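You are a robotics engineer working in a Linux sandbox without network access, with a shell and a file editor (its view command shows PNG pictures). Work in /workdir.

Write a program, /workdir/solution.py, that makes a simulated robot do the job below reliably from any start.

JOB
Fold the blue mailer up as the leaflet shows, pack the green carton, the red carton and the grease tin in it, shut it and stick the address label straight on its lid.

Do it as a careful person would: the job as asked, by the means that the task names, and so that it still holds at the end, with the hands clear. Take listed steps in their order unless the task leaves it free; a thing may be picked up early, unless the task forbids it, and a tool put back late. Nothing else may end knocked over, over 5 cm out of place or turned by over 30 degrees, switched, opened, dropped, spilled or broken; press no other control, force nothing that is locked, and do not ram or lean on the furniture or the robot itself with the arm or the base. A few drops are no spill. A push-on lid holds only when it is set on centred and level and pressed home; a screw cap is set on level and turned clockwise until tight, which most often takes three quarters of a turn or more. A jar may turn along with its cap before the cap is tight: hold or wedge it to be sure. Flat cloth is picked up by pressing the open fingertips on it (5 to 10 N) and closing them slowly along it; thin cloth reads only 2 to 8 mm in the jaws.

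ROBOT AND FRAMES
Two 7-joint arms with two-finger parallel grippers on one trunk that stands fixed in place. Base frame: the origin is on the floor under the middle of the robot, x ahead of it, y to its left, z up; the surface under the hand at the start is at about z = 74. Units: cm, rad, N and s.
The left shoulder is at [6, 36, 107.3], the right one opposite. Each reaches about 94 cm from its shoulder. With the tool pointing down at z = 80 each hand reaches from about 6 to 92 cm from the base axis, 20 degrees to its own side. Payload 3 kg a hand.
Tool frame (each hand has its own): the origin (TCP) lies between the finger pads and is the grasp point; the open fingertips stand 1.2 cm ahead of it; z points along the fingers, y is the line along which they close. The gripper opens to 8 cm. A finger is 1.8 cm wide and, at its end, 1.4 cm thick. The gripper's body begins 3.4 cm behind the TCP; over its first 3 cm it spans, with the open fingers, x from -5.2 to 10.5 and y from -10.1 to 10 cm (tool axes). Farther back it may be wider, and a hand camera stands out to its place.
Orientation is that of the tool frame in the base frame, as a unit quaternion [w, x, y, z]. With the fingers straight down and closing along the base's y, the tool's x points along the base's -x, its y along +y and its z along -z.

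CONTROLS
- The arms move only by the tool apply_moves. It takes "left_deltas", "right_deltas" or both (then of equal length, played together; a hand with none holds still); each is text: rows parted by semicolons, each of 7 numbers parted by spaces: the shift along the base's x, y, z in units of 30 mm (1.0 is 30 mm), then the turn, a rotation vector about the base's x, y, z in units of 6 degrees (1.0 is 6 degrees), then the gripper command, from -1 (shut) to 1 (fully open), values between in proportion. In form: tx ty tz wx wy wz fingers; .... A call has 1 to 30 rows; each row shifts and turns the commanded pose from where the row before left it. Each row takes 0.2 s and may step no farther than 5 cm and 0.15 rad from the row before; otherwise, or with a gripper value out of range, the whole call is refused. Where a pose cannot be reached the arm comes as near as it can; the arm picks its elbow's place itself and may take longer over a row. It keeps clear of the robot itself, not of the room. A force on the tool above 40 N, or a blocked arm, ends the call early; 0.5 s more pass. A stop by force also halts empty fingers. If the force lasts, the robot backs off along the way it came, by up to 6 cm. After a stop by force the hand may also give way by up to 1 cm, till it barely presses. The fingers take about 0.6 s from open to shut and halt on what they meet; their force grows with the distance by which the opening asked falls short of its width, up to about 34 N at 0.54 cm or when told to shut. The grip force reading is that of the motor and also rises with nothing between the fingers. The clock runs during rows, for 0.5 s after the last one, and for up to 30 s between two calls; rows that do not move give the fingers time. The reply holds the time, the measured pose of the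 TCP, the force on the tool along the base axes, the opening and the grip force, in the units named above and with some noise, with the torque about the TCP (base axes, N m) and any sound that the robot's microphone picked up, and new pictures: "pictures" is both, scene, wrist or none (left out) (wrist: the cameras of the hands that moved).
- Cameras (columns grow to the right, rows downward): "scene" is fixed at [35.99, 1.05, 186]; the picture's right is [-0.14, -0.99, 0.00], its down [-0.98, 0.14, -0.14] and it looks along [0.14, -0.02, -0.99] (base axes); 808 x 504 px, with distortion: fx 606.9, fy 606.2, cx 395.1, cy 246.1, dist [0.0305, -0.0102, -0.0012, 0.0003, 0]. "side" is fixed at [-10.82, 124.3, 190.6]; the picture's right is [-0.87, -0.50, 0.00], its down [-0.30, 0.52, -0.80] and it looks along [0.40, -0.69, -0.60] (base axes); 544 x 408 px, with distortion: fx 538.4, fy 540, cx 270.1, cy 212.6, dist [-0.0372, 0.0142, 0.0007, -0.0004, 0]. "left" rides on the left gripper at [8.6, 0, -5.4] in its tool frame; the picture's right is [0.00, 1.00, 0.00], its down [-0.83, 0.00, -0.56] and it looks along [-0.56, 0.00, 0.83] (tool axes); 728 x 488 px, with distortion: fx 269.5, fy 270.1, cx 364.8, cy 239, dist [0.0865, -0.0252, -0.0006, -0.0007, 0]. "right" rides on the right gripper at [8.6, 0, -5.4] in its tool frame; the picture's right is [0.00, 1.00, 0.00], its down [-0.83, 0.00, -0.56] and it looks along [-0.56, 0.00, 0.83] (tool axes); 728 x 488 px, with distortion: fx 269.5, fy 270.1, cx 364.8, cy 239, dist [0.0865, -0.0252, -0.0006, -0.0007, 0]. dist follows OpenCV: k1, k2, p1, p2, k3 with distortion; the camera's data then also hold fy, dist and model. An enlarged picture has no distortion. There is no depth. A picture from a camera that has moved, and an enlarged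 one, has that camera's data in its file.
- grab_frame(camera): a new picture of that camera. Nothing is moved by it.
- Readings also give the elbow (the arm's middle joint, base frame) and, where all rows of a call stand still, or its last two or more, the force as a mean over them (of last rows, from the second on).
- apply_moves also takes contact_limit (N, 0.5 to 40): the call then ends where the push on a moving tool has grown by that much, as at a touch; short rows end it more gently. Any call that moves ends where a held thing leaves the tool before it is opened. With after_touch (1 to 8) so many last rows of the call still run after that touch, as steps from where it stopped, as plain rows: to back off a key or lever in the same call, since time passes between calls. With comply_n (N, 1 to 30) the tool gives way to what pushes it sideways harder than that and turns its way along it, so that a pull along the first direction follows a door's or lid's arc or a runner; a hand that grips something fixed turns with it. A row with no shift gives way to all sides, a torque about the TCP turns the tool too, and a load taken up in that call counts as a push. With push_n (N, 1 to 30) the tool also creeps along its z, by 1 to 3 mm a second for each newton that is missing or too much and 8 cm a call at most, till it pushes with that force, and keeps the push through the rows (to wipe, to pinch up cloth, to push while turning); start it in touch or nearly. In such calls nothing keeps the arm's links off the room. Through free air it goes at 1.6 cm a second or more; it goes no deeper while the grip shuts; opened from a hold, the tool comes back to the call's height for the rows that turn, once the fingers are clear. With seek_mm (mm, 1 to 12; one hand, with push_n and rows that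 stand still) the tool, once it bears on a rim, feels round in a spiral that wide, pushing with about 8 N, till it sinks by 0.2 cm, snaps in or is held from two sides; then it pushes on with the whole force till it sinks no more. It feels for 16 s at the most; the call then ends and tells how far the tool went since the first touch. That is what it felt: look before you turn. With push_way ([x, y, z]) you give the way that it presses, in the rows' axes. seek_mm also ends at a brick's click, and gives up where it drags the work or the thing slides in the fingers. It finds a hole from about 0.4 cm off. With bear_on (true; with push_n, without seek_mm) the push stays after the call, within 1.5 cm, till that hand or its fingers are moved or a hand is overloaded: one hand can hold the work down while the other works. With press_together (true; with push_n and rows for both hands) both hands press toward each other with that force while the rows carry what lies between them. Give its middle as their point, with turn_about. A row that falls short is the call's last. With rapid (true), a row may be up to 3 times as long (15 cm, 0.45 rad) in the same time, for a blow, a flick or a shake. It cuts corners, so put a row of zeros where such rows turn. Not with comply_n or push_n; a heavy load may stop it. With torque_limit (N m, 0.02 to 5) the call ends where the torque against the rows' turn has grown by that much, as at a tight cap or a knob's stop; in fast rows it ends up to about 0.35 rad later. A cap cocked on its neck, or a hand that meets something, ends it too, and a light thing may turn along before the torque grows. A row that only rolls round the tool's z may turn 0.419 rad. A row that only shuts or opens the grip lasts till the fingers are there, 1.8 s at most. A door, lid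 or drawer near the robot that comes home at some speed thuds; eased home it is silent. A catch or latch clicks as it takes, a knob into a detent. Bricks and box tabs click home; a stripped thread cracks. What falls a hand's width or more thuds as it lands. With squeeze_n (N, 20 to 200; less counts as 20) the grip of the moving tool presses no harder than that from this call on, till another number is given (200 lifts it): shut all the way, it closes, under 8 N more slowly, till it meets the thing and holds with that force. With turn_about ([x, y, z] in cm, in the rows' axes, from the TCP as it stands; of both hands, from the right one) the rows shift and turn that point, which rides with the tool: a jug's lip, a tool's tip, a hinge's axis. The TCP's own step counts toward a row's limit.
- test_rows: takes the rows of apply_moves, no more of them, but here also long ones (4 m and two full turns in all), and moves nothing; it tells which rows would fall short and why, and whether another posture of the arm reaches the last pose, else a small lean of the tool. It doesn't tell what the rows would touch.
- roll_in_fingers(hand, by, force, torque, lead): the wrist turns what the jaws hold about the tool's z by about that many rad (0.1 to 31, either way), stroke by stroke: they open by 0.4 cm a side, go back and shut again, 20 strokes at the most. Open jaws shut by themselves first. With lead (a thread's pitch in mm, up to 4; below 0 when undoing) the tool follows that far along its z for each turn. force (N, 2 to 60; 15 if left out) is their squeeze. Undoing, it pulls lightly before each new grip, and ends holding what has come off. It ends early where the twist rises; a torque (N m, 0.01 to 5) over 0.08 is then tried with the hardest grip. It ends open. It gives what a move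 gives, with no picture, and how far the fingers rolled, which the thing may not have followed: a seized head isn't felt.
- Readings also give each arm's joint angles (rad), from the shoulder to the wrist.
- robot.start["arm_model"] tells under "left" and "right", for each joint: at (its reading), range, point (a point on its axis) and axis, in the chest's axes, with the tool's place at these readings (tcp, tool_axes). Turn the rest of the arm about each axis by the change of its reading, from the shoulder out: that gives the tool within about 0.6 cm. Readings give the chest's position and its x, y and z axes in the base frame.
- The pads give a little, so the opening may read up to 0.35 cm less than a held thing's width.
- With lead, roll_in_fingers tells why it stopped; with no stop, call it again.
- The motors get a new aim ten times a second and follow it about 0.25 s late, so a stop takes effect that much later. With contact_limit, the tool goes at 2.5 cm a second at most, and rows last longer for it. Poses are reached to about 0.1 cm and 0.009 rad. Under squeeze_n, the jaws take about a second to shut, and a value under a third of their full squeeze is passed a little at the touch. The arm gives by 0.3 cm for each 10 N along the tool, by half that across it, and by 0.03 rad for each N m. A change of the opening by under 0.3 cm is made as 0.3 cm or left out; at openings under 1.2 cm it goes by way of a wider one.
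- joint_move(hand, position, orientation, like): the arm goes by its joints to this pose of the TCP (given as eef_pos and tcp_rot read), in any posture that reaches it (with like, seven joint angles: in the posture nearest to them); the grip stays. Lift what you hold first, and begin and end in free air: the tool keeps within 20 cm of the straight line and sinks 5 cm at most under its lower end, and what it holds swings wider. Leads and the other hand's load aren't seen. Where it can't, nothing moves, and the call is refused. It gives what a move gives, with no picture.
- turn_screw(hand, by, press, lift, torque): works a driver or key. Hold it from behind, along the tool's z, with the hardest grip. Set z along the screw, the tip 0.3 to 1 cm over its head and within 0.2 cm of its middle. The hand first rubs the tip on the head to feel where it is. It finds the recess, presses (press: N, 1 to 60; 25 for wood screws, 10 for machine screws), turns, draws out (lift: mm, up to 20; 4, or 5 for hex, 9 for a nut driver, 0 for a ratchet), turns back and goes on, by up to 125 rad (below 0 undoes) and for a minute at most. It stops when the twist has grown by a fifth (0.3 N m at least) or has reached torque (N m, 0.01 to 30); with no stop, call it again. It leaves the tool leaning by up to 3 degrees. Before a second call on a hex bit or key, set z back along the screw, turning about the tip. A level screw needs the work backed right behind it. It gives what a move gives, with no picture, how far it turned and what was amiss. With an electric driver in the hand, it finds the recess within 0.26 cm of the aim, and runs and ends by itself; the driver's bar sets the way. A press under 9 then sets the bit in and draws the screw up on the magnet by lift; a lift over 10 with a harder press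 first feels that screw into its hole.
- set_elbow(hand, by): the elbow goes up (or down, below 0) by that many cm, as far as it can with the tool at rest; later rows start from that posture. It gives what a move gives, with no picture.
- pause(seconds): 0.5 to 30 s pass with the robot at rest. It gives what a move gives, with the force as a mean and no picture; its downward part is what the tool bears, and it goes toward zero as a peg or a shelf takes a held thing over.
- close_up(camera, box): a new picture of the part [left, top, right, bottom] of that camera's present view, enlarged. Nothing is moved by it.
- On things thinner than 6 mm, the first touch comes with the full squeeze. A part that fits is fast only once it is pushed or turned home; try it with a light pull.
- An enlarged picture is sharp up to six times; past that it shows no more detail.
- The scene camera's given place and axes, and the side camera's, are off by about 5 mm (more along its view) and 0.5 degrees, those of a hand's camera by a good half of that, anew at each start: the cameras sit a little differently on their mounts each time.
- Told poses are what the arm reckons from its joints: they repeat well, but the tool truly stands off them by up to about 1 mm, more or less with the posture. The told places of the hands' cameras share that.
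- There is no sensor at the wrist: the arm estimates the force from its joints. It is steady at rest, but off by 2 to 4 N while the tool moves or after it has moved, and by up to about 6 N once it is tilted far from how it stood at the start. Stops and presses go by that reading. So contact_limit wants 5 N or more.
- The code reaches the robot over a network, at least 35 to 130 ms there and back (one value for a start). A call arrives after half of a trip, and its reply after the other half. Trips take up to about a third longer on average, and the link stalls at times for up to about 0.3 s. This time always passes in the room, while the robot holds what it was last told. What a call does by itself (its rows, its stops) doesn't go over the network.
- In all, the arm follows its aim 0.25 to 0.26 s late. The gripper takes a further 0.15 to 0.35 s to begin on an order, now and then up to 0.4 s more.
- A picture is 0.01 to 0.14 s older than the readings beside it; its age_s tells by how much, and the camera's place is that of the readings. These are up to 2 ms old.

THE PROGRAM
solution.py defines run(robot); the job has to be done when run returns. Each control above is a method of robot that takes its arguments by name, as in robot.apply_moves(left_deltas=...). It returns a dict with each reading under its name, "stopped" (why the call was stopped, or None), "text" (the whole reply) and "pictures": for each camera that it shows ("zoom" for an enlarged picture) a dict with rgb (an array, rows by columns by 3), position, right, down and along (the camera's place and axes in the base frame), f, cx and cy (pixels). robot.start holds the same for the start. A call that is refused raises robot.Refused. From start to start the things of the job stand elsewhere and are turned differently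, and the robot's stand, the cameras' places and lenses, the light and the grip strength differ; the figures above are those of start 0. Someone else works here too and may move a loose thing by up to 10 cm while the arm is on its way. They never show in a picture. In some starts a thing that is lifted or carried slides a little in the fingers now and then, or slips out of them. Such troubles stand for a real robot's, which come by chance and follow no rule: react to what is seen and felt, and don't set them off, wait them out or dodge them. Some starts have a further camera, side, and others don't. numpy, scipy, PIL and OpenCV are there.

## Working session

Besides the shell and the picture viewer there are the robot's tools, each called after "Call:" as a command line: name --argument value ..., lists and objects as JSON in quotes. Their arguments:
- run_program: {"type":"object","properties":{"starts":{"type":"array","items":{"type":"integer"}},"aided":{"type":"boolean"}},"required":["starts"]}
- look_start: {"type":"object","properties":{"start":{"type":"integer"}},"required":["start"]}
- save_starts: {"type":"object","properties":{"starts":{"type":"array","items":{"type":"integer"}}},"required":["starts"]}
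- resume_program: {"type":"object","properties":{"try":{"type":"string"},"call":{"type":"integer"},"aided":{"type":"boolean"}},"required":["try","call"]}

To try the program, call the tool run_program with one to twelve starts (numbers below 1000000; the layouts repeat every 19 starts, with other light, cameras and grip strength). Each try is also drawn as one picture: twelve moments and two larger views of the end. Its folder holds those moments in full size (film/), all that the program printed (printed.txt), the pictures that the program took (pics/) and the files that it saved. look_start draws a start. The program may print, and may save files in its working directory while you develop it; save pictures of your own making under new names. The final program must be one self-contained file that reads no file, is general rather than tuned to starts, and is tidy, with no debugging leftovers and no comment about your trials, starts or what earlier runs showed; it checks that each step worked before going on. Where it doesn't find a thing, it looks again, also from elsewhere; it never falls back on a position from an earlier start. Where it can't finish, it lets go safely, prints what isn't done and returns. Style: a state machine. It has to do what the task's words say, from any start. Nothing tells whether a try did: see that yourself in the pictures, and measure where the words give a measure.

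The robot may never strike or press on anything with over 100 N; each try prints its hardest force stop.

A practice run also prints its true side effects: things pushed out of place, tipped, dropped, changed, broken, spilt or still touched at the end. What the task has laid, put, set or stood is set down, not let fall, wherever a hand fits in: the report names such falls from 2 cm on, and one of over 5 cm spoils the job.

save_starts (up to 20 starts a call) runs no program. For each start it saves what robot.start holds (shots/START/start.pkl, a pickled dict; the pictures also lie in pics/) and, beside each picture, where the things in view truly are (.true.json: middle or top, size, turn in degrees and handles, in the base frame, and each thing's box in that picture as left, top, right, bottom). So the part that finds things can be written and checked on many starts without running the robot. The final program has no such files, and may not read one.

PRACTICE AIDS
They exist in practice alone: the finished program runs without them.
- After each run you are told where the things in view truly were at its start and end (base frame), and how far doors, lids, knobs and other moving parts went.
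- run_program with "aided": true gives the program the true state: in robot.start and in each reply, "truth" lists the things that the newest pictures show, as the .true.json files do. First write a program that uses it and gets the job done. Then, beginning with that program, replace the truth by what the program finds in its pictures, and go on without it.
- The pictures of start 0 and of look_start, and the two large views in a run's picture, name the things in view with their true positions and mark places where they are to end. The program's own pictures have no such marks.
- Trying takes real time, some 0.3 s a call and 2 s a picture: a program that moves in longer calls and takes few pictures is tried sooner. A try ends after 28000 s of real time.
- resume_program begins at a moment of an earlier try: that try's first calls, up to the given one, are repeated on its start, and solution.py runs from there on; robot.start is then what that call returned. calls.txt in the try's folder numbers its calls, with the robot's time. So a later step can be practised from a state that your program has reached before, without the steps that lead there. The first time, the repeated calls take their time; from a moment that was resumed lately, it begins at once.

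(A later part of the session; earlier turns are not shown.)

```bash
cd /workdir; ls; ls dev; cat dev/lib.py; cat dev/geo.py
```

```text
dev
pics
runs
shots
solution.py
start0
v
b.sh
c1.py
e1.py
e10.py
e11.py
e12.py
e13.py
e14.py
e15.py
e16.py
e17.py
e18.py
e19.py
e2.py
e20.py
e21.py
e22.py
e23.py
e24.py
e25.py
e26.py
e3.py
e4.py
e5.py
e6.py
e7.py
e8.py
e9.py
geo.py
geo1.py
last.sh
lay.py
lg.sh
lib.py
mont.py
st.py
vis.py
import re, numpy as np, json, cv2, time
from scipy.spatial.transform import Rotation as Rot
np.set_printoptions(precision=2,suppress=True,linewidth=200)
LOG=open('log.txt','w')
def log(*a):
    print(*a,file=LOG); LOG.flush()
def save(name,p):
    cv2.imwrite(name+'.png',p['rgb'][:,:,::-1])
    json.dump({k:(v.tolist() if hasattr(v,'tolist') else v) for k,v in p.items() if k!='rgb'},open(name+'.json','w'))
def q2R(q): return Rot.from_quat([q[1],q[2],q[3],q[0]]).as_matrix()
def R2q(R):
    q=Rot.from_matrix(R).as_quat(); return [float(q[3]),float(q[0]),float(q[1]),float(q[2])]
def rv(v): return Rot.from_rotvec(v).as_matrix()
def Rx(d): return rv([np.radians(d),0,0])
def Ry(d): return rv([0,np.radians(d),0])
def Rz(d): return rv([0,0,np.radians(d)])
def unit(v): v=np.array(v,float); return v/np.linalg.norm(v)
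def frame(z,x=None,y=None):
    z=unit(z)
    if x is not None:
        y=unit(np.cross(z,x)); x=np.cross(y,z)
    else:
        x=unit(np.cross(y,z)); y=np.cross(z,x)
    return np.array([x,y,z]).T
DOWN=np.array([[-1,0,0],[0,1,0],[0,0,-1.]])
A=lambda *a: np.array(a,float)
def split(R,h):
    z=R[:,2]; ax=np.cross([0,0,-1.],z); n=np.linalg.norm(ax); t=ax/max(n,1e-9)*np.arctan2(n,-z[2])
    Q=rv(-t)@R@DOWN.T
    c=np.radians(75 if h=='right' else -75)
    return A(t[0],t[1],(np.arctan2(Q[1,0],Q[0,0])-c+np.pi)%(2*np.pi)-np.pi+c)
def join(a): return rv([a[0],a[1],0])@rv([0,0,a[2]])@DOWN
class Halt(Exception): pass
class Bot:
    strict=True; joints=False
    def __init__(s,robot):
        s.r=robot; s.s=dict(robot.start); s.n=0
        s.cmd={h:s.pose(h) for h in('left','right')}
        s.g={h:(0 if s.s[h+'_grip_force']>12 else s.s[h+'_opening']) for h in('left','right')}
        s.truth={}
        s.upd(robot.start)
    def upd(s,r):
        s.s.update({k:v for k,v in r.items()})
        for t in r.get('truth') or []: s.truth[t['name']]=t
    def pose(s,h): return np.array(s.s[h+'_eef_pos'],float),q2R(s.s[h+'_tcp_rot'])
    def call(s,name,**k):
        r=getattr(s.r,name)(**k); s.n+=1; s.upd(r); return r
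    def move(s,step=3.0,ang=0.12,**k):
        """left=[(p,R,opening[,nrows]),...]"""
        paths={h:k.pop(h) for h in('left','right') if h in k}
        for h in paths:
            if isinstance(paths[h],tuple): paths[h]=[paths[h]]
        n=max(len(p) for p in paths.values())
        cur={h:s.cmd[h] for h in paths}; g=dict(s.g); seq={h:[] for h in paths}
        for i in range(n):
            m=1; tg={}
            for h,pa in paths.items():
                w=pa[min(i,len(pa)-1)]
                p=cur[h][0] if w[0] is None else np.array(w[0],float)
                R=cur[h][1] if len(w)<2 or w[1] is None else w[1]
                if len(w)>2 and w[2] is not None: g[h]=w[2]
                a0=split(cur[h][1],h); da=split(R,h)-a0
                wv=max(Rot.from_matrix(join(a0+da*(t+.05))@join(a0+da*t).T).magnitude() for t in(0,.5,.95))*20
                m=max(m,int(np.ceil(np.linalg.norm(p-cur[h][0])/step-1e-6)),int(np.ceil(np.linalg.norm(wv)/ang-1e-6)))
                if len(w)>3 and i<len(pa): m=max(m,w[3])
                tg[h]=(p,R,(a0,da))
            for h,(p,R,wv) in tg.items():
                for j in range(1,m+1):
                    seq[h].append((cur[h][0]+(p-cur[h][0])*j/m, join(wv[0]+wv[1]*j/m), g[h]))
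                cur[h]=(p,R)
        N=len(next(iter(seq.values())))
        a=-30
        while a+30<N:
            a+=30
            args=dict(k)
            for h in paths:
                p0,R0=s.cmd[h]; rows=[]
                for p,R,gg in seq[h][a:a+30]:
                    w=np.round(Rot.from_matrix(R@R0.T).as_rotvec(),4); R=rv(w)@R0; p=p0+np.round(p-p0,2)
                    rows.append(' '.join('%.5f'%x for x in list((p-p0)/3)+list(np.degrees(w)/6)+[min(1,max(-1,gg/4-1))]))
                    p0,R0=p,R; s.g[h]=gg
                s.cmd[h]=(p0,R0); args[h+'_deltas']=';'.join(rows)
            r=s.call('apply_moves',**args)
            ex=[l for l in r['text'].split('\n') if not l.startswith(('left_','right_','chest','clock','stopped','stops so far')) and 'joints allow' not in l]
            log('#%d t=%.1f'%(s.n,r['clock']),*['| %s e%.2f F%d,%d,%d o%.2f el%d,%d'%(h[0],np.linalg.norm(np.array(r[h+'_eef_pos'])-s.cmd[h][0]),*np.round(r[h+'_force']),r[h+'_opening'],*r[h+'_elbow'][:2])+(' j'+','.join('%.1f'%x for x in r[h+'_joint angles']) if s.joints else '') for h in paths],(r['stopped'] or '')[:95],*[e[-130:] for e in ex])
            if 'left the tool' in (r['stopped'] or ''):
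                for h in paths: s.cmd[h]=s.pose(h)
                a+=int(re.search(r'row (\d+)',r['stopped']).group(1))-31; continue
            s.bad=bool(r['stopped']) or 'out of reach' in r['text'] or any(np.linalg.norm(s.pose(h)[0]-s.cmd[h][0])>.45+.035*np.linalg.norm(r[h+'_force']) for h in paths)
            if s.bad:
                for h in paths: s.cmd[h]=s.pose(h)
                if s.strict and not k.get('contact_limit'): raise Halt()
                break
        return r
    def snap(s,cam,name=None):
        p=s.call('grab_frame',camera=cam)['pictures'][cam]
        if name: save(name,p)
        return p
    def zoom(s,cam,box,name=None):
        p=s.call('close_up',camera=cam,box=[int(x) for x in box])['pictures']['zoom']
        if name: save(name,p)
        return p
    def zoom_at(s,cam,P,rad,name=None):
        c=s.r.start['pictures'][cam] if cam in s.r.start.get('pictures',{}) and cam in('scene','side') else None
        if c is None:
            if cam in('scene','side'):
                if not hasattr(s,'c_'+cam): setattr(s,'c_'+cam,s.snap(cam))
                c=getattr(s,'c_'+cam)
            else:
                p,R=s.pose(cam); c=dict(position=p+R@A(8.6,0,-5.4),right=R@A(0,1,0),down=R@A(-.83,0,-.56),along=R@A(-.56,0,.83),f=269.5,cx=364.8,cy=239,rgb=np.zeros((488,728)))
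        d=np.array(P)-c['position']; z=d@c['along']; x=c['cx']+c['f']*(d@c['right'])/z; y=c['cy']+c['f']*(d@c['down'])/z; r=c['f']*rad/z
        H,W=c['rgb'].shape[:2]
        return s.zoom(cam,[max(0,x-r*1.4),max(0,y-r),min(W,x+r*1.4),min(H,y+r)],name)
PIV={'back wall':(0,5.66),'front wall':(0,-5.66),'left outer wall':(-9.83,0),'right outer wall':(9.83,0)}
FLAT={'back wall':(0,5.66),'front wall':(0,-5.66),'left outer wall':(-9.83,0),'right outer wall':(9.83,0),
 'left inner wall':(-17.41,0),'right inner wall':(17.41,0),'left wall top':(-16.73,0),'right wall top':(16.73,0),'lid':(0,12.59),'tuck flap':(0,23.53),
 'left back ear':(-9.48,9.19),'right back ear':(9.48,9.19),'left front ear':(-9.48,-9.19),'right front ear':(9.48,-9.19),'left lid wing':(-8.7,17.9),'right lid wing':(8.7,17.9)}
class Fr:
    def __init__(s,x,y,yaw,z=74.0): s.o=A(x,y,z); s.R=Rz(yaw); s.yaw=yaw
    def p(s,*a): return s.o+s.R@(A(*a) if len(a)==3 else np.array(a[0],float))
    def inv(s,p): return s.R.T@(np.array(p)-s.o)
    def tip(s,tip,R,g=None,n=1,off=(0,0,1.2)):
        """waypoint that puts the tool point off at tip (mailer frame)"""
        Rb=s.R@R
        return (s.p(tip)-Rb@A(*off),Rb,g,n)
def truth_frame(b,flat=False):
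    m=b.truth['blue mailer']; P=[(0,0)]; Q=[m['centre'][:2]]
    for n,uv in (FLAT if flat else PIV).items():
        t=b.truth.get('blue mailer '+n)
        if t: P.append(uv); Q.append(t['pivot'][:2])
    P=np.array(P,float);Q=np.array(Q,float); a=P-P.mean(0); c=Q-Q.mean(0)
    w=30.0
    yaw=np.degrees(np.arctan2((a[:,0]*c[:,1]-a[:,1]*c[:,0]).sum()+w*np.sin(np.radians(m['yaw'])),(a*c).sum()+w*np.cos(np.radians(m['yaw']))))
    o=Q.mean(0)-Rz(yaw)[:2,:2]@P.mean(0)
    return Fr(o[0],o[1],yaw)
SHORT={'back wall':'B','front wall':'F','left outer wall':'Lo','right outer wall':'Ro','left inner wall':'Li','right inner wall':'Ri','left wall top':'Lt','right wall top':'Rt','lid':'lid','tuck flap':'tuck','left back ear':'LB','right back ear':'RB','left front ear':'LF','right front ear':'RF','left lid wing':'Lw','right lid wing':'Rw'}
def state(b,cams=('scene',),name=None,tag=''):
    b.truth={}
    for c in cams: b.snap(c,name and name+'_'+c)
    m=b.truth.get('blue mailer')
    log('   STATE',tag,name or '',m and (m['centre'],m['yaw'],m['tilt']),' '.join('%s=%g'%(SHORT[n],b.truth['blue mailer '+n]['now']) for n in SHORT if 'blue mailer '+n in b.truth and abs(b.truth['blue mailer '+n]['now'])>0.4))
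# hand orientations in the mailer frame, named for the side that the camera stands on
def H(cam,lean=(0,0)):
    x={'F':A(0,-1,0),'B':A(0,1,0),'L':A(-1,0,0),'R':A(1,0,0)}[cam]
    R=frame(A(0,0,-1),x=x)
    return Ry(lean[0])@Rx(-lean[1])@R
def tipof(b,M,h,off=(0,0,1.2)): return M.inv(b.pose(h)[0]+b.pose(h)[1]@A(*off))
def angs(b): return ' '.join('%s=%g'%(SHORT[n],b.truth['blue mailer '+n]['now']) for n in SHORT if 'blue mailer '+n in b.truth and abs(b.truth['blue mailer '+n]['now'])>0.4)
def peek(b,cam,name=None,tag='',at=None,rad=10):
    b.truth={}
    if at is None: b.snap(cam,name)
    else: b.zoom_at(cam,at,rad,name)
    m=b.truth.get('blue mailer')
    log('      >>',name or '',tag,m and (m['centre'],m['yaw'],m['tilt']),angs(b))
sin=lambda d: np.sin(np.radians(d))
cos=lambda d: np.cos(np.radians(d))

def run(robot):
    b=Bot(robot)
    try: main(b)
    except Halt:
        log('HALT'); peek(b,'scene','halt')
# ---- panel model (flat coordinates, cm)
CARD=.3
def _mir(P): return [(-u,v) for u,v in P]
def _sym(P): return P+_mir(P)[::-1]
PANEL={'floor':(None,None,None,_sym([(9.83,-5.66),(9.83,5.66)])),
 'F':('floor',(0,-5.66),(0,-1),_sym([(9.58,-5.66),(9.58,-12.56)])),
 'B':('floor',(0,5.66),(0,1),_sym([(9.58,5.66),(9.58,12.6)])),
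 'lid':('B',(0,12.59),(0,1),_sym([(8.8,12.59),(8.8,23.58)])),
 'tuck':('lid',(0,23.53),(0,1),_sym([(8.26,23.53),(8.26,27.7),(7.6,29.2),(6.1,29.88)]))}
for _s,_n in((1,'R'),(-1,'L')):
    _m=(lambda P:P) if _s>0 else _mir
    PANEL[_n+'o']=('floor',(9.83*_s,0),(_s,0),_m([(9.83,-5.8),(16.85,-5.8),(16.85,5.8),(9.83,5.8)]))
    PANEL[_n+'t']=(_n+'o',(16.73*_s,0),(_s,0),_m([(16.73,-5.42),(17.41,-5.4),(17.41,5.4),(16.73,5.42)]))
    PANEL[_n+'i']=(_n+'t',(17.41*_s,0),(_s,0),_m([(17.41,-5.4),(24.16,-5.1),(24.16,5.1),(17.41,5.4)]))
    PANEL[_n+'F']=('F',(9.48*_s,0),(_s,0),_m([(9.48,-12.38),(12.3,-12.2),(14.8,-10.8),(14.8,-6.35),(14.35,-5.96),(9.48,-5.96)]))
    PANEL[_n+'B']=('B',(9.48*_s,0),(_s,0),_m([(9.48,12.38),(12.3,12.2),(14.8,10.8),(14.8,6.35),(14.35,5.96),(9.48,5.96)]))
    PANEL[_n+'w']=('lid',(8.7*_s,0),(_s,0),_m([(8.7,12.83),(9.7,12.95),(10.7,13.35),(11.8,14.05),(12.9,15.1),(13.9,16.3),(14.72,17.5),(14.72,20.8),(8.7,22.93)]))
UP=A(0,0,1)
def placed(name,ang):
    """R,t that take flat coordinates of this panel to the mailer frame"""
    par,piv,out,_=PANEL[name]
    if par is None: return np.eye(3),np.zeros(3)
    R,t=placed(par,ang); p=A(*piv,CARD/2)
    Q=rv(np.cross(A(*out,0),UP)*np.radians(ang.get(name,0)))
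    return R@Q,t+R@(p-Q@p)
def spot(name,ang,u,v,z=0):
    R,t=placed(name,ang); return R@A(u,v,z)+t
def finger_pts(g,sides):
    z=np.arange(1.28,-2.6,-.1)
    hx=np.interp(-z,[-1.28,-.93,.67,2.57],[.55,.87,.87,1.0]); th=np.interp(-z,[.67,2.57],[1.45,2.8])
    return np.array([[sx*hx[i],s*(g/2+k*th[i]),z[i]] for i in range(len(z)) for s in sides for sx in(-1,1) for k in(0,1)])
def touch(name,ang,R,g,sides,w,r,L,gap=0):
    """TCP (mailer frame) at which the fingers touch the outer face; the tip's nearest corner is r from the hinge, its middle at w along it"""
    _,piv,out,_=PANEL[name]; out=A(*out,0); al=np.abs(np.cross(out,UP))
    Q,t=placed(name,ang); P=finger_pts(g,sides)@R.T@Q   # flat coordinates, relative to the TCP
    n=4*len(sides); pr=A(*piv,0)@out
    rad=P@out; a=r-rad[:n].min(); rad=rad+a
    p=out*(pr+a)+al*(w-(P[:n]@al).mean()); ext=np.array(PANEL[name][3])@al[:2]; k=(P+p)@al
    p=p-UP*(P[(rad<=L)&(k>=ext.min())&(k<=ext.max()),2].max()+gap)
    return Q@p+t
def hand_pts(g):
    def box(x,y,z,s=.6):
        G=np.stack(np.meshgrid(*[np.linspace(a,b,max(2,int((b-a)/s)+1)) for a,b in(x,y,z)],indexing='ij'),-1)
        m=np.ones(G.shape[:3],bool); m[1:-1,1:-1,1:-1]=False; return G[m]
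    a=np.linspace(0,6.28,40)
    return {'finger':finger_pts(g,(1,-1)),'body':box((-2.2,2.2),(-10.2,10.2),(-11,-3.4)),'block':box((-5.3,-2.2),(-1.5,1.5),(-9.2,-4.6)),
      'cam':np.vstack([box((7.4,11.1),(-2.2,2.2),(-9.5,-6.3)),box((8.5,9.8),(-2.2,2.2),(-6.3,-5.2)),box((2,8),(-1,1),(-11.5,-9.5))]),
      'link7':np.array([[4.6*np.cos(t),4.6*np.sin(t),z] for t in a for z in np.arange(-26,-11,1.)])}
def dist_panel(name,ang,P):
    R,t=placed(name,ang); q=(P-t)@R; poly=np.array(PANEL[name][3]); a=poly; e=np.roll(poly,-1,0)-a
    d=q[:,None,:2]-a; k=np.clip((d*e).sum(-1)/(e*e).sum(-1),0,1); de=np.linalg.norm(d-k[...,None]*e,axis=-1).min(1)
    cr=e[:,0]*d[...,1]-e[:,1]*d[...,0]; ins=(cr>=0).all(1)|(cr<=0).all(1)
    return np.hypot(np.where(ins,0,de),np.maximum(0,np.abs(q[:,2]-.15)-.15))
def clear(p,R,g,ang,lim=1.0):
    out=[]
    for part,P in hand_pts(g).items():
        P=P@R.T+p
        if P[:,2].min()<lim and part!='finger': out.append('%s-table %.1f'%(part,P[:,2].min()))
        for n in PANEL:
            d=dist_panel(n,ang,P).min()
            if d<lim: out.append('%s-%s %.1f'%(part,n,d))
    return ' '.join(out)
def hand(az,lean=0,roll=0):
    """tool down, camera toward azimuth az (0 = +u, -90 = front); lean toward the camera; roll leans toward az+90"""
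    return Rz(az)@Rx(-roll)@Ry(lean)@frame(A(0,0,-1),x=A(1,0,0))
def wp(M,p,R,g=None,n=1): return (M.p(p),M.R@R,g,n)
def down(f,z0,zend): # slow approach
    n=int(np.ceil((z0+.4-zend)/.05))
    return [f(z0+3),f(z0+.9),f(z0+.4,3),f(z0+.4,1),f(zend,n)]
def apart(w1,w2):
    from scipy.spatial import cKDTree
    a=hand_pts(w1[2]); c=hand_pts(w2[2]); best=(99,)
    for n,P in a.items():
        T=cKDTree(P@w1[1].T+w1[0])
        for m,Q in c.items():
            best=min(best,(round(T.query(Q@w2[1].T+w2[0])[0].min(),1),n,m))
    return best
def extent(w):
    P=np.vstack(list(hand_pts(w[2]).values()))@w[1].T+w[0]
    return 'u<%.1f(z<8) u<%.1f(z<3)'%(max(P[P[:,2]<8,0],default=0),max(P[P[:,2]<3,0],default=0))
def tilt(az,out=0,front=0):
    """tool down, camera toward az; the hand leans toward +u by out and toward the front by front"""
    return rv(np.radians([front,out,0]))@hand(az)
def room(p,R,g,ang,names,skip=()):
    best=(9,'')
    for part,P in hand_pts(g).items():
        P=P@R.T+p
        if part!='finger':
            m=P[:,0]>25.5
            if m.any(): best=min(best,(P[m,2].min()-2.4,part+'-goods'))
            best=min(best,(P[:,2].min(),part+'-table'))
        for n in names:
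            if (part,n) not in skip: best=min(best,(dist_panel(n,ang,P).min(),part+'-'+n))
    return best
_hp=hand_pts; _HP={}
def hand_pts(g):
    if g not in _HP: _HP[g]=_hp(g)
    return _HP[g]
```

```bash
cd /workdir; cat dev/st.py; cat dev/e25.py; cat dev/e26.py; cat dev/b.sh dev/last.sh dev/lg.sh
```

```text
EDGES={0:28.5,1:25.5,2:38,3:24,4:29.5,5:29,6:43.5,7:34,8:40,9:29,10:40,11:25.5,12:39.5,13:39.5,14:34.5,15:39,16:34,17:34.5,18:40}
CENTRES=[(46.0,2.7),(43.3,-1),(50.7,-6.4),(35.5,7.5),(41.6,-3.1),(46.9,9.5),(56.3,16.5),(51,11.7),(56.4,8.1),(46,3.1),(56.6,-2.1),(38,4.2),(55.1,-4.8),(52.3,-2),(51.8,-2.1),(58.1,-3),(47.3,5.5),(46.3,6.4),(51.8,-6.1)]
class Fm:
    def __init__(s,x,y,yaw,side=1,z=74.0):
        s.o=A(x,y,z); s.yaw=yaw; s.s=side; s.R=Rz(yaw)@np.diag([side,1,1]); s.T=np.diag([1,side,1])
        s.work,s.aid=('right','left') if side>0 else ('left','right')
    def side(s,side): return Fm(s.o[0],s.o[1],s.yaw,side,s.o[2])
    def p(s,*a): return s.o+s.R@(A(*a) if len(a)==3 else np.array(a[0],float))
    def inv(s,p): return s.R.T@(np.array(p)-s.o)
    def wp(s,w): return (s.p(w[0]),s.R@w[1]@s.T)+tuple(w[2:])
def tip(p,R,g=None,n=1,off=(0,0,1.28)): return (np.array(p,float)-R@A(*off),R,g,n)
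def go(b,M,work=None,aid=None,**k):
    for h,ws in ((M.work,work),(M.aid,aid)):
        if ws is not None: k[h]=[M.wp(w) for w in ([ws] if isinstance(ws,tuple) else ws)]
    return b.move(**k)
def where(b,M,h,off=(0,0,1.28)):
    p,R=b.pose(h); return M.inv(p+R@M.T@A(*off))
HOME={'left':(A(62,46,98),Rz(-90)@hand(180)),'right':(A(62,-46,98),Rz(-90)@hand(0))}
def park(b,*hs):
    hs=hs or ('left','right')
    b.move(**{h:HOME[h] for h in hs},step=4.5,ang=.14)
    for h in hs:
        j=b.s[h+'_joint angles']
        if abs(j[2])>.3 or abs(j[4])>.3:
            r=b.call('joint_move',hand=h,position=list(HOME[h][0]),orientation=R2q(HOME[h][1]),like=[-.2,.25,0,2.1,0,.8,-1.75])
            log('joint_move t=%.1f'%r['clock'],h,np.array(j),np.array(r[h+'_joint angles']),np.array(r[h+'_eef_pos'])-b.cmd[h][0])
def find(b,side=1,name=None,flat=False):
    b.truth={}; b.snap('scene',name); F=truth_frame(b,flat)
    log('   FIND',F.o,round(F.yaw,1),angs(b))
    return Fm(F.o[0],F.o[1],F.yaw,side)
def push_to_edge(b,M,edge):
    need=(M.p(6.5,-12.56,0)[0]-edge+3.2)/M.R[0,1]
    log('need',need)
    if need<.7: return
    off=(0,1.45,1.28)
    f=lambda s,v,z,n=1: tip((18.5*s,v,z),hand(90+90*s),0,n,(0,-1.45*s,1.28))
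    f=lambda s,v,z,n=1: tip((18.5*s,v+1.45,z),hand(90-90*s),0,n)
    go(b,M,f(1,6.5,10),f(-1,6.5,10))
    go(b,M,down(lambda z,n=1:f(1,6.5,z,n),0,-.15),down(lambda z,n=1:f(-1,6.5,z,n),0,-.15))
    z=[where(b,M,h)[2]+.07 for h in(M.work,M.aid)]; log(z)
    n=int(need/.4)+3
    go(b,M,*[[f(s,6.5,zz,2),f(s,5.35-need,zz,n),f(s,6-need,.3,2),f(s,6-need,10)] for s,zz in zip((1,-1),z)])
def press(b,M,u,v,az,lean,depth=.45,g=8,z=.3,**k):
    R=hand(az,lean); d=A(cos(az),sin(az),0); off=((.55 if lean<5 else .85)*np.sign(lean),0,1.28); z0=z-.15*(abs(lean)>5)
    f=lambda zz,n=1: tip(A(u,v,zz)+d*np.sign(lean)*.25*min(0,zz-z0),R,g,n,off)
    go(b,M,aid=[f(12)],**k)
    go(b,M,aid=down(f,z0,z0-.15-depth))
    return [f(z0+.5,3),f(12)]
def front_wall(b,M):
    up=press(b,M,-2.5,1.9,90,22,work=tip((6.5,-16,6),hand(-90,17),0))
    def f(t,ln,r,n=3,gap=0):
        R=hand(-90,ln); return (touch('F',{'F':t},R,0,(1,-1),6.5,r,6.9,gap),R,0,n)
    R=hand(-90,17)
    e=lambda t,d,n=3,back=0: tip(A(6.5,-5.66-6.9*cos(t)-back,6.9*sin(t)),R,0,n,(-.87,0,1.28-d))
    go(b,M,[e(0,-3,1,2),e(0,1.9,2,1),e(0,1.9,2,.3),e(8,1.7,4),e(20,1.45,3),e(30,1.25),e(45,1.0)]); peek(b,M.aid)
    go(b,M,[e(60,1.2)]+[f(t,ln,5.5,3) for t,ln in ((75,22),(90,25),(110,30),(125,30),(135,30))]+[f(t,30,3.9/-cos(t),3) for t in (140,146,152)]); peek(b,M.aid)
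    b.call('pause',seconds=15)
    go(b,M,[f(t,ln,5.2,2) for t,ln in ((135,30),(120,30),(100,25),(85,20),(70,15))]+[tip((8,-10,12),hand(-90,5))])
    go(b,M,tip((16,-5,18),hand(-45)),up)
    peek(b,M.aid,None,'rest')
def grip_pose(F,lean=25,u=-6.0,r=5.5):
    R=Rx(90-F)@hand(180,lean)
    return spot('F',{'F':F},u,-5.66-r,.15),R
def grip_front(b,M,F,lean=25,u=-6.0,**k):
    p,R=grip_pose(F,lean,u)
    go(b,M,aid=[(p+A(0,0,9),R,4)],**k)
    go(b,M,aid=[(p+A(0,0,3),R,4),(p,R,4,3),(p,R,0,5)])
    return p,R
def carry(b,M,N,p,R,h=3.5):
    go(b,M,aid=(p+A(0,0,h),R,0,4))
    go(b,N,aid=[(p+A(0,0,h),R,0),(p+A(0,0,.5),R,0,3),(p,R,0,4)],step=2,ang=.06)
def let_go(b,M,p,R,**k):
    go(b,M,aid=(p,R,3.5)); peek(b,'scene')
    go(b,M,aid=[(p-R[:,2]*3,R,3.5,3),(p+A(0,0,9),R,3.5)],**k)
def turned(w,Q,c,d=(0,0,0)):
    c=np.array(c,float); return (c+Q@(w[0]-c)+A(*d),Q@w[1])+tuple(w[2:])
def swing(p,R,t,F0,F,n=2):
    """grip on the front wall with the floor raised by t about the back crease"""
    w=turned((p,R,0,n),Rx(F0-F),(0,-5.66,.15))
    return turned(w,Rx(-t),(0,5.66,.15))
def elbow(b,*hs):
    for h in hs:
        r=b.call('set_elbow',hand=h,by=40); log('elbow t=%.1f'%r['clock'],h,r[h+'_elbow'],np.array(r[h+'_joint angles']),np.array(r[h+'_eef_pos'])-b.cmd[h][0])
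def back_crease(b,M,p,R,F0=81):
    up=press(b,M.side(-M.s),-6.5,9.3,90,22,g=3)
    sw=lambda ts: [swing(p,R,t,F0,F0-t*.35) for t in ts]
    go(b,M,aid=sw((5,12,20,30,40,50,60,70,77,83))); peek(b,'scene','L')
    b.call('pause',seconds=10)
    go(b,M,aid=sw((72,60,50,44)))
    go(b,M.side(-M.s),aid=up+[tip((-20,18,25),hand(180),0)])
    go(b,M,aid=sw((35,25,15,5,0))); peek(b,'scene','Lrest')
def back_wall(b,M,p,R):
    W=hand(0,12)
    def f(t,n=2,r=4.0,gap=0):
        return (touch('tuck',{'B':t,'lid':np.interp(t,(40,80),(0,12)),'tuck':3},W,0,(1,-1),3,r,6.35,gap),W,0,n)
    go(b,M,[tip((8,27,24),W,0),f(36,2,5,1),f(42,3,5)])
    let_go(b,M,p,R)
    up=press(b,M,-20.5,0,180,10,depth=.6); peek(b,'scene','held2')
    for ts in((50,60,70,85),(95,105,115),(125,132,137)):
        go(b,M,[f(t,r=np.interp(t,(42,90),(5,3.6))) for t in ts]); peek(b,M.aid)
    b.call('pause',seconds=15); peek(b,'scene','over')
    go(b,M,[f(t) for t in (125,110,95,80,70,62)]+[tip((6,17,28),W)])
    go(b,M,tip((24,10,28),hand(0)),up); peek(b,'scene','rest')
def ears(b,M,F=81,B=79):
    def f(e,n=2,gap=0):
        az,out,fr,dB,r=[np.interp(e,(0,20,35,50,65,90,140),x) for x in((-10,-35,-55,-75,-90,-90,-90),(28,25,21,15,10,8,5),(5,10,10,10,8,5,3),(2,9,10,10,8,3,-4),(4,4,4,4,3.8,3.5,3.5))]
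        R=tilt(az,out,fr); return (touch('RB',{'B':B+dB,'RB':e},R,8,(1,),9.4,r,5.3,gap),R,8,n)
    w=f(0,3,1.2)
    go(b,M,[(w[0]+A(7,0,12),w[1],8),(w[0]+A(4,0,2),w[1],8),w]); peek(b,'scene','e0')
    go(b,M,[f(e) for e in (0,20,35,50,65,90,110,125,140)]); peek(b,M.aid,'e2')
    b.call('pause',seconds=5)
    w=f(72)
    go(b,M,[f(110),f(90),w,(w[0]+A(1,-4,8),hand(-90),8)]); peek(b,M.aid,'e3')
    R=hand(-90)
    f=lambda e,n=2,gap=0: (touch('RF',{'F':F,'RF':e},R,8,(1,),-9.0,3.3,5.3,gap),R,8,n)
    w=f(-12,3,.8)
    go(b,M,[(w[0]+A(0,0,7),R,8),w]+[f(e) for e in (-12,0,20,40,60,80,100,120,140)]); peek(b,M.aid,'e4')
    b.call('pause',seconds=5)
    w=f(65)
    go(b,M,[f(110),f(85),w,(w[0]+A(1,0,12),R,8)]); peek(b,M.aid,'e5')
def side_wall(b,M,p,R,first=True):
    def f(o,fo,ro,r,g=0,n=2,gap=0):
        W=hand(-90,0,ro); return (touch('Ri',{'Ro':o,'Rt':fo/2,'Ri':fo/2},W,g,(1,),0,r,6.75,gap),W,g,n)
    if first: lift=lambda k,n=2: turned((p,R,0,n),Rx(12*max(k,0))@Ry(-4*max(k,0)),p,(0,0,7*k))
    else: lift=lambda k,n=2: turned((p,R,0,n),Ry(-4*max(k,0)),p,(0,0,4.6*k))
    W=hand(-90,0,30); e=lambda u,z,n=2: tip((u,-1,z),W,0,n,(0,1.45,1.28))
    go(b,M,e(28,16),[lift(.3,3),lift(1,5)]); peek(b,'scene','s0'); log(b.truth.get('blue mailer %s inner wall'%M.work))
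    go(b,M,[e(26,3.8),e(23.5,3.7,5)]); peek(b,M.work,'s1')
    go(b,M,[e(23.3,3.7,3),e(22.9,3.7,3),e(22.4,3.7,3),e(22.0,3.7,3)],[lift(k) for k in (.6,.3,.1,-.02)]); peek(b,M.work,'s2')
    go(b,M,[f(*a) for a in((32,14,28,4.8),(42,14,25,4.8),(52,14,25,4.8),(65,14,25,4.8),(78,14,20,4.7),(90,15,15,4.5))]); peek(b,M.work,'s3')
    go(b,M,f(90,20,15,4.5,5.4,5))
    go(b,M,[f(90,fo,15,4.7,5.4) for fo in (35,50,65,80)]); peek(b,M.work,'s4')
    if first:
        go(b,M,aid=(p,R,3.5))
        go(b,M,aid=[(p-R[:,2]*3,R,3.5,3),(p+A(-6,0,12),R,3.5)])
        W=hand(180,15)
        g=lambda t,n=2,d=0: tip(spot('Lw',{'B':t},-13,18.8)+A(0,1.45+d,0),W,0,n)
        w=g(66,2,2)
        go(b,M,aid=[(w[0]+A(-7,-12,6),W,0),(w[0]+A(-7,0,2),W,0),w])
        go(b,M,aid=[g(t,3) for t in (70,80,88,90)]); peek(b,M.work,'a2')
    def o(u,z,ro,g,n=3): return tip((u,0,z),hand(-90,0,ro),g,n,(0,-g/2,1.28))
    go(b,M,[o(10.6,6.2,15,5.4),o(10.4,4.5,12,5.4)]); peek(b,M.work,'s5')
    go(b,M,[o(10.3,3.1,0,5.4,4)]); peek(b,M.work,'s6')
    go(b,M,[o(10.1,3.2,0,g) for g in (4.6,3.8,3,2.2)]); peek(b,M.work,'s7')
    lock(b,M)
def lock(b,M):
    sh=lambda t: peek(b,M.work,None,t)
    def o(ro,w,g=0,n=3): return tip((10.0,0,3.2+2.2*(ro<0)),hand(-90,0,ro),g,n,(0,-w/2,1.28-2.2*(ro<0)))
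    go(b,M,o(0,1.6)); sh('shut')
    for ro in (3,5,7,9):
        go(b,M,o(ro,1.0)); sh('roll %d'%ro)
        if b.s[M.work+'_opening']<1.0: break
    go(b,M,[o(0,.92)]+[o(-ro,(.92+2.2*sin(ro))/cos(ro)) for ro in (5,10,15)]); sh('in')
    go(b,M,o(-15,1.5,3.2)); sh('open')
    go(b,M,[tip((9.5,0,4.5),hand(-90),4.5,3),tip((10,-2,14),hand(-90),4.5)]); sh('up')
def start(b):
    c=b.truth['blue mailer']['centre']; lay=int(np.argmin([np.hypot(c[0]-x,c[1]-y) for x,y in CENTRES])); edge=EDGES[lay]
    park(b); M=find(b,flat=True); M=M.side(1 if M.yaw<-90 else -1); y0=M.o[1]
    push_to_edge(b,M,edge)
    M=find(b,M.s,flat=True)
    front_wall(b,M)
    park(b); M=find(b,M.s)
    N=Fm(48,y0,-90,M.s)
    p,R=grip_front(b,M,87,0,-3)
    carry(b,M,N,p,R); let_go(b,N,p,R); park(b); N=find(b,1)
    p,R=grip_front(b,N,87,20,-6.5)
    back_crease(b,N,p,R,87)
    back_wall(b,N,p,R)
    park(b); N=find(b,-1)
    p,R=grip_front(b,N,89,15,-5.5)
    M=Fm(58.5,y0,-90,-1); carry(b,N,M,p,R,1.5); peek(b,'scene')
    ears(b,M,89,74)
    side_wall(b,M,p,R)
    return M
def main(b):
    M=start(b)
    b.strict=False
    def o(u,z,ro,g,n=3): return tip((u,0,z),hand(-90,0,ro),g,n,(0,0,1.28))
    def sh(r,t): peek(b,M.work,None,'%s grip %.1f'%(t,r['left_grip_force']))
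    sh(go(b,M,o(9.5,3,0,1.0,10)),'shut')
    sh(go(b,M,[o(9.5,2.8,0,1.0,10),o(9.5,1.9,0,1.0,8),o(9.5,1.9,0,1.0,2)]),'down')
    sh(go(b,M,o(9.5,2.8,0,1.5,3)),'open')
    sh(go(b,M,o(9.5,2.8,0,5,5)),'open')
    peek(b,M.work,'s9')
def main(b):
    M=Fm(58.5,2.74,-90,-1); b.g['left']=2.4
    lock(b,M)
    go(b,M,aid=[(A(-20,8,22),hand(180),0)])
    park(b); N=find(b,1,'f1')
    p,R=grip_front(b,N,89,15,-5.5)
    M=Fm(58.5,16,-90,1); carry(b,N,M,p,R,1.5); peek(b,'scene')
    ears(b,M,89,84)
    side_wall(b,M,p,R,False)
    let_go(b,M,p,R); park(b); find(b,1,'f2')
#!/bin/bash
cat /workdir/dev/lib.py /workdir/dev/geo.py "$@" > /workdir/solution.py
#!/bin/bash
ls -d /workdir/runs/* | tail -1
#!/bin/bash
grep -v '^#[0-9]* t=[0-9.]* \(| [lr] e0\.[0-2][0-9] F-\?[0-5],-\?[0-5],-\?[0-5] o[0-9.]* el[-0-9,]* \)*$' ${1:-$(dev/last.sh)}/log.txt | cut -c1-${2:-190}
```

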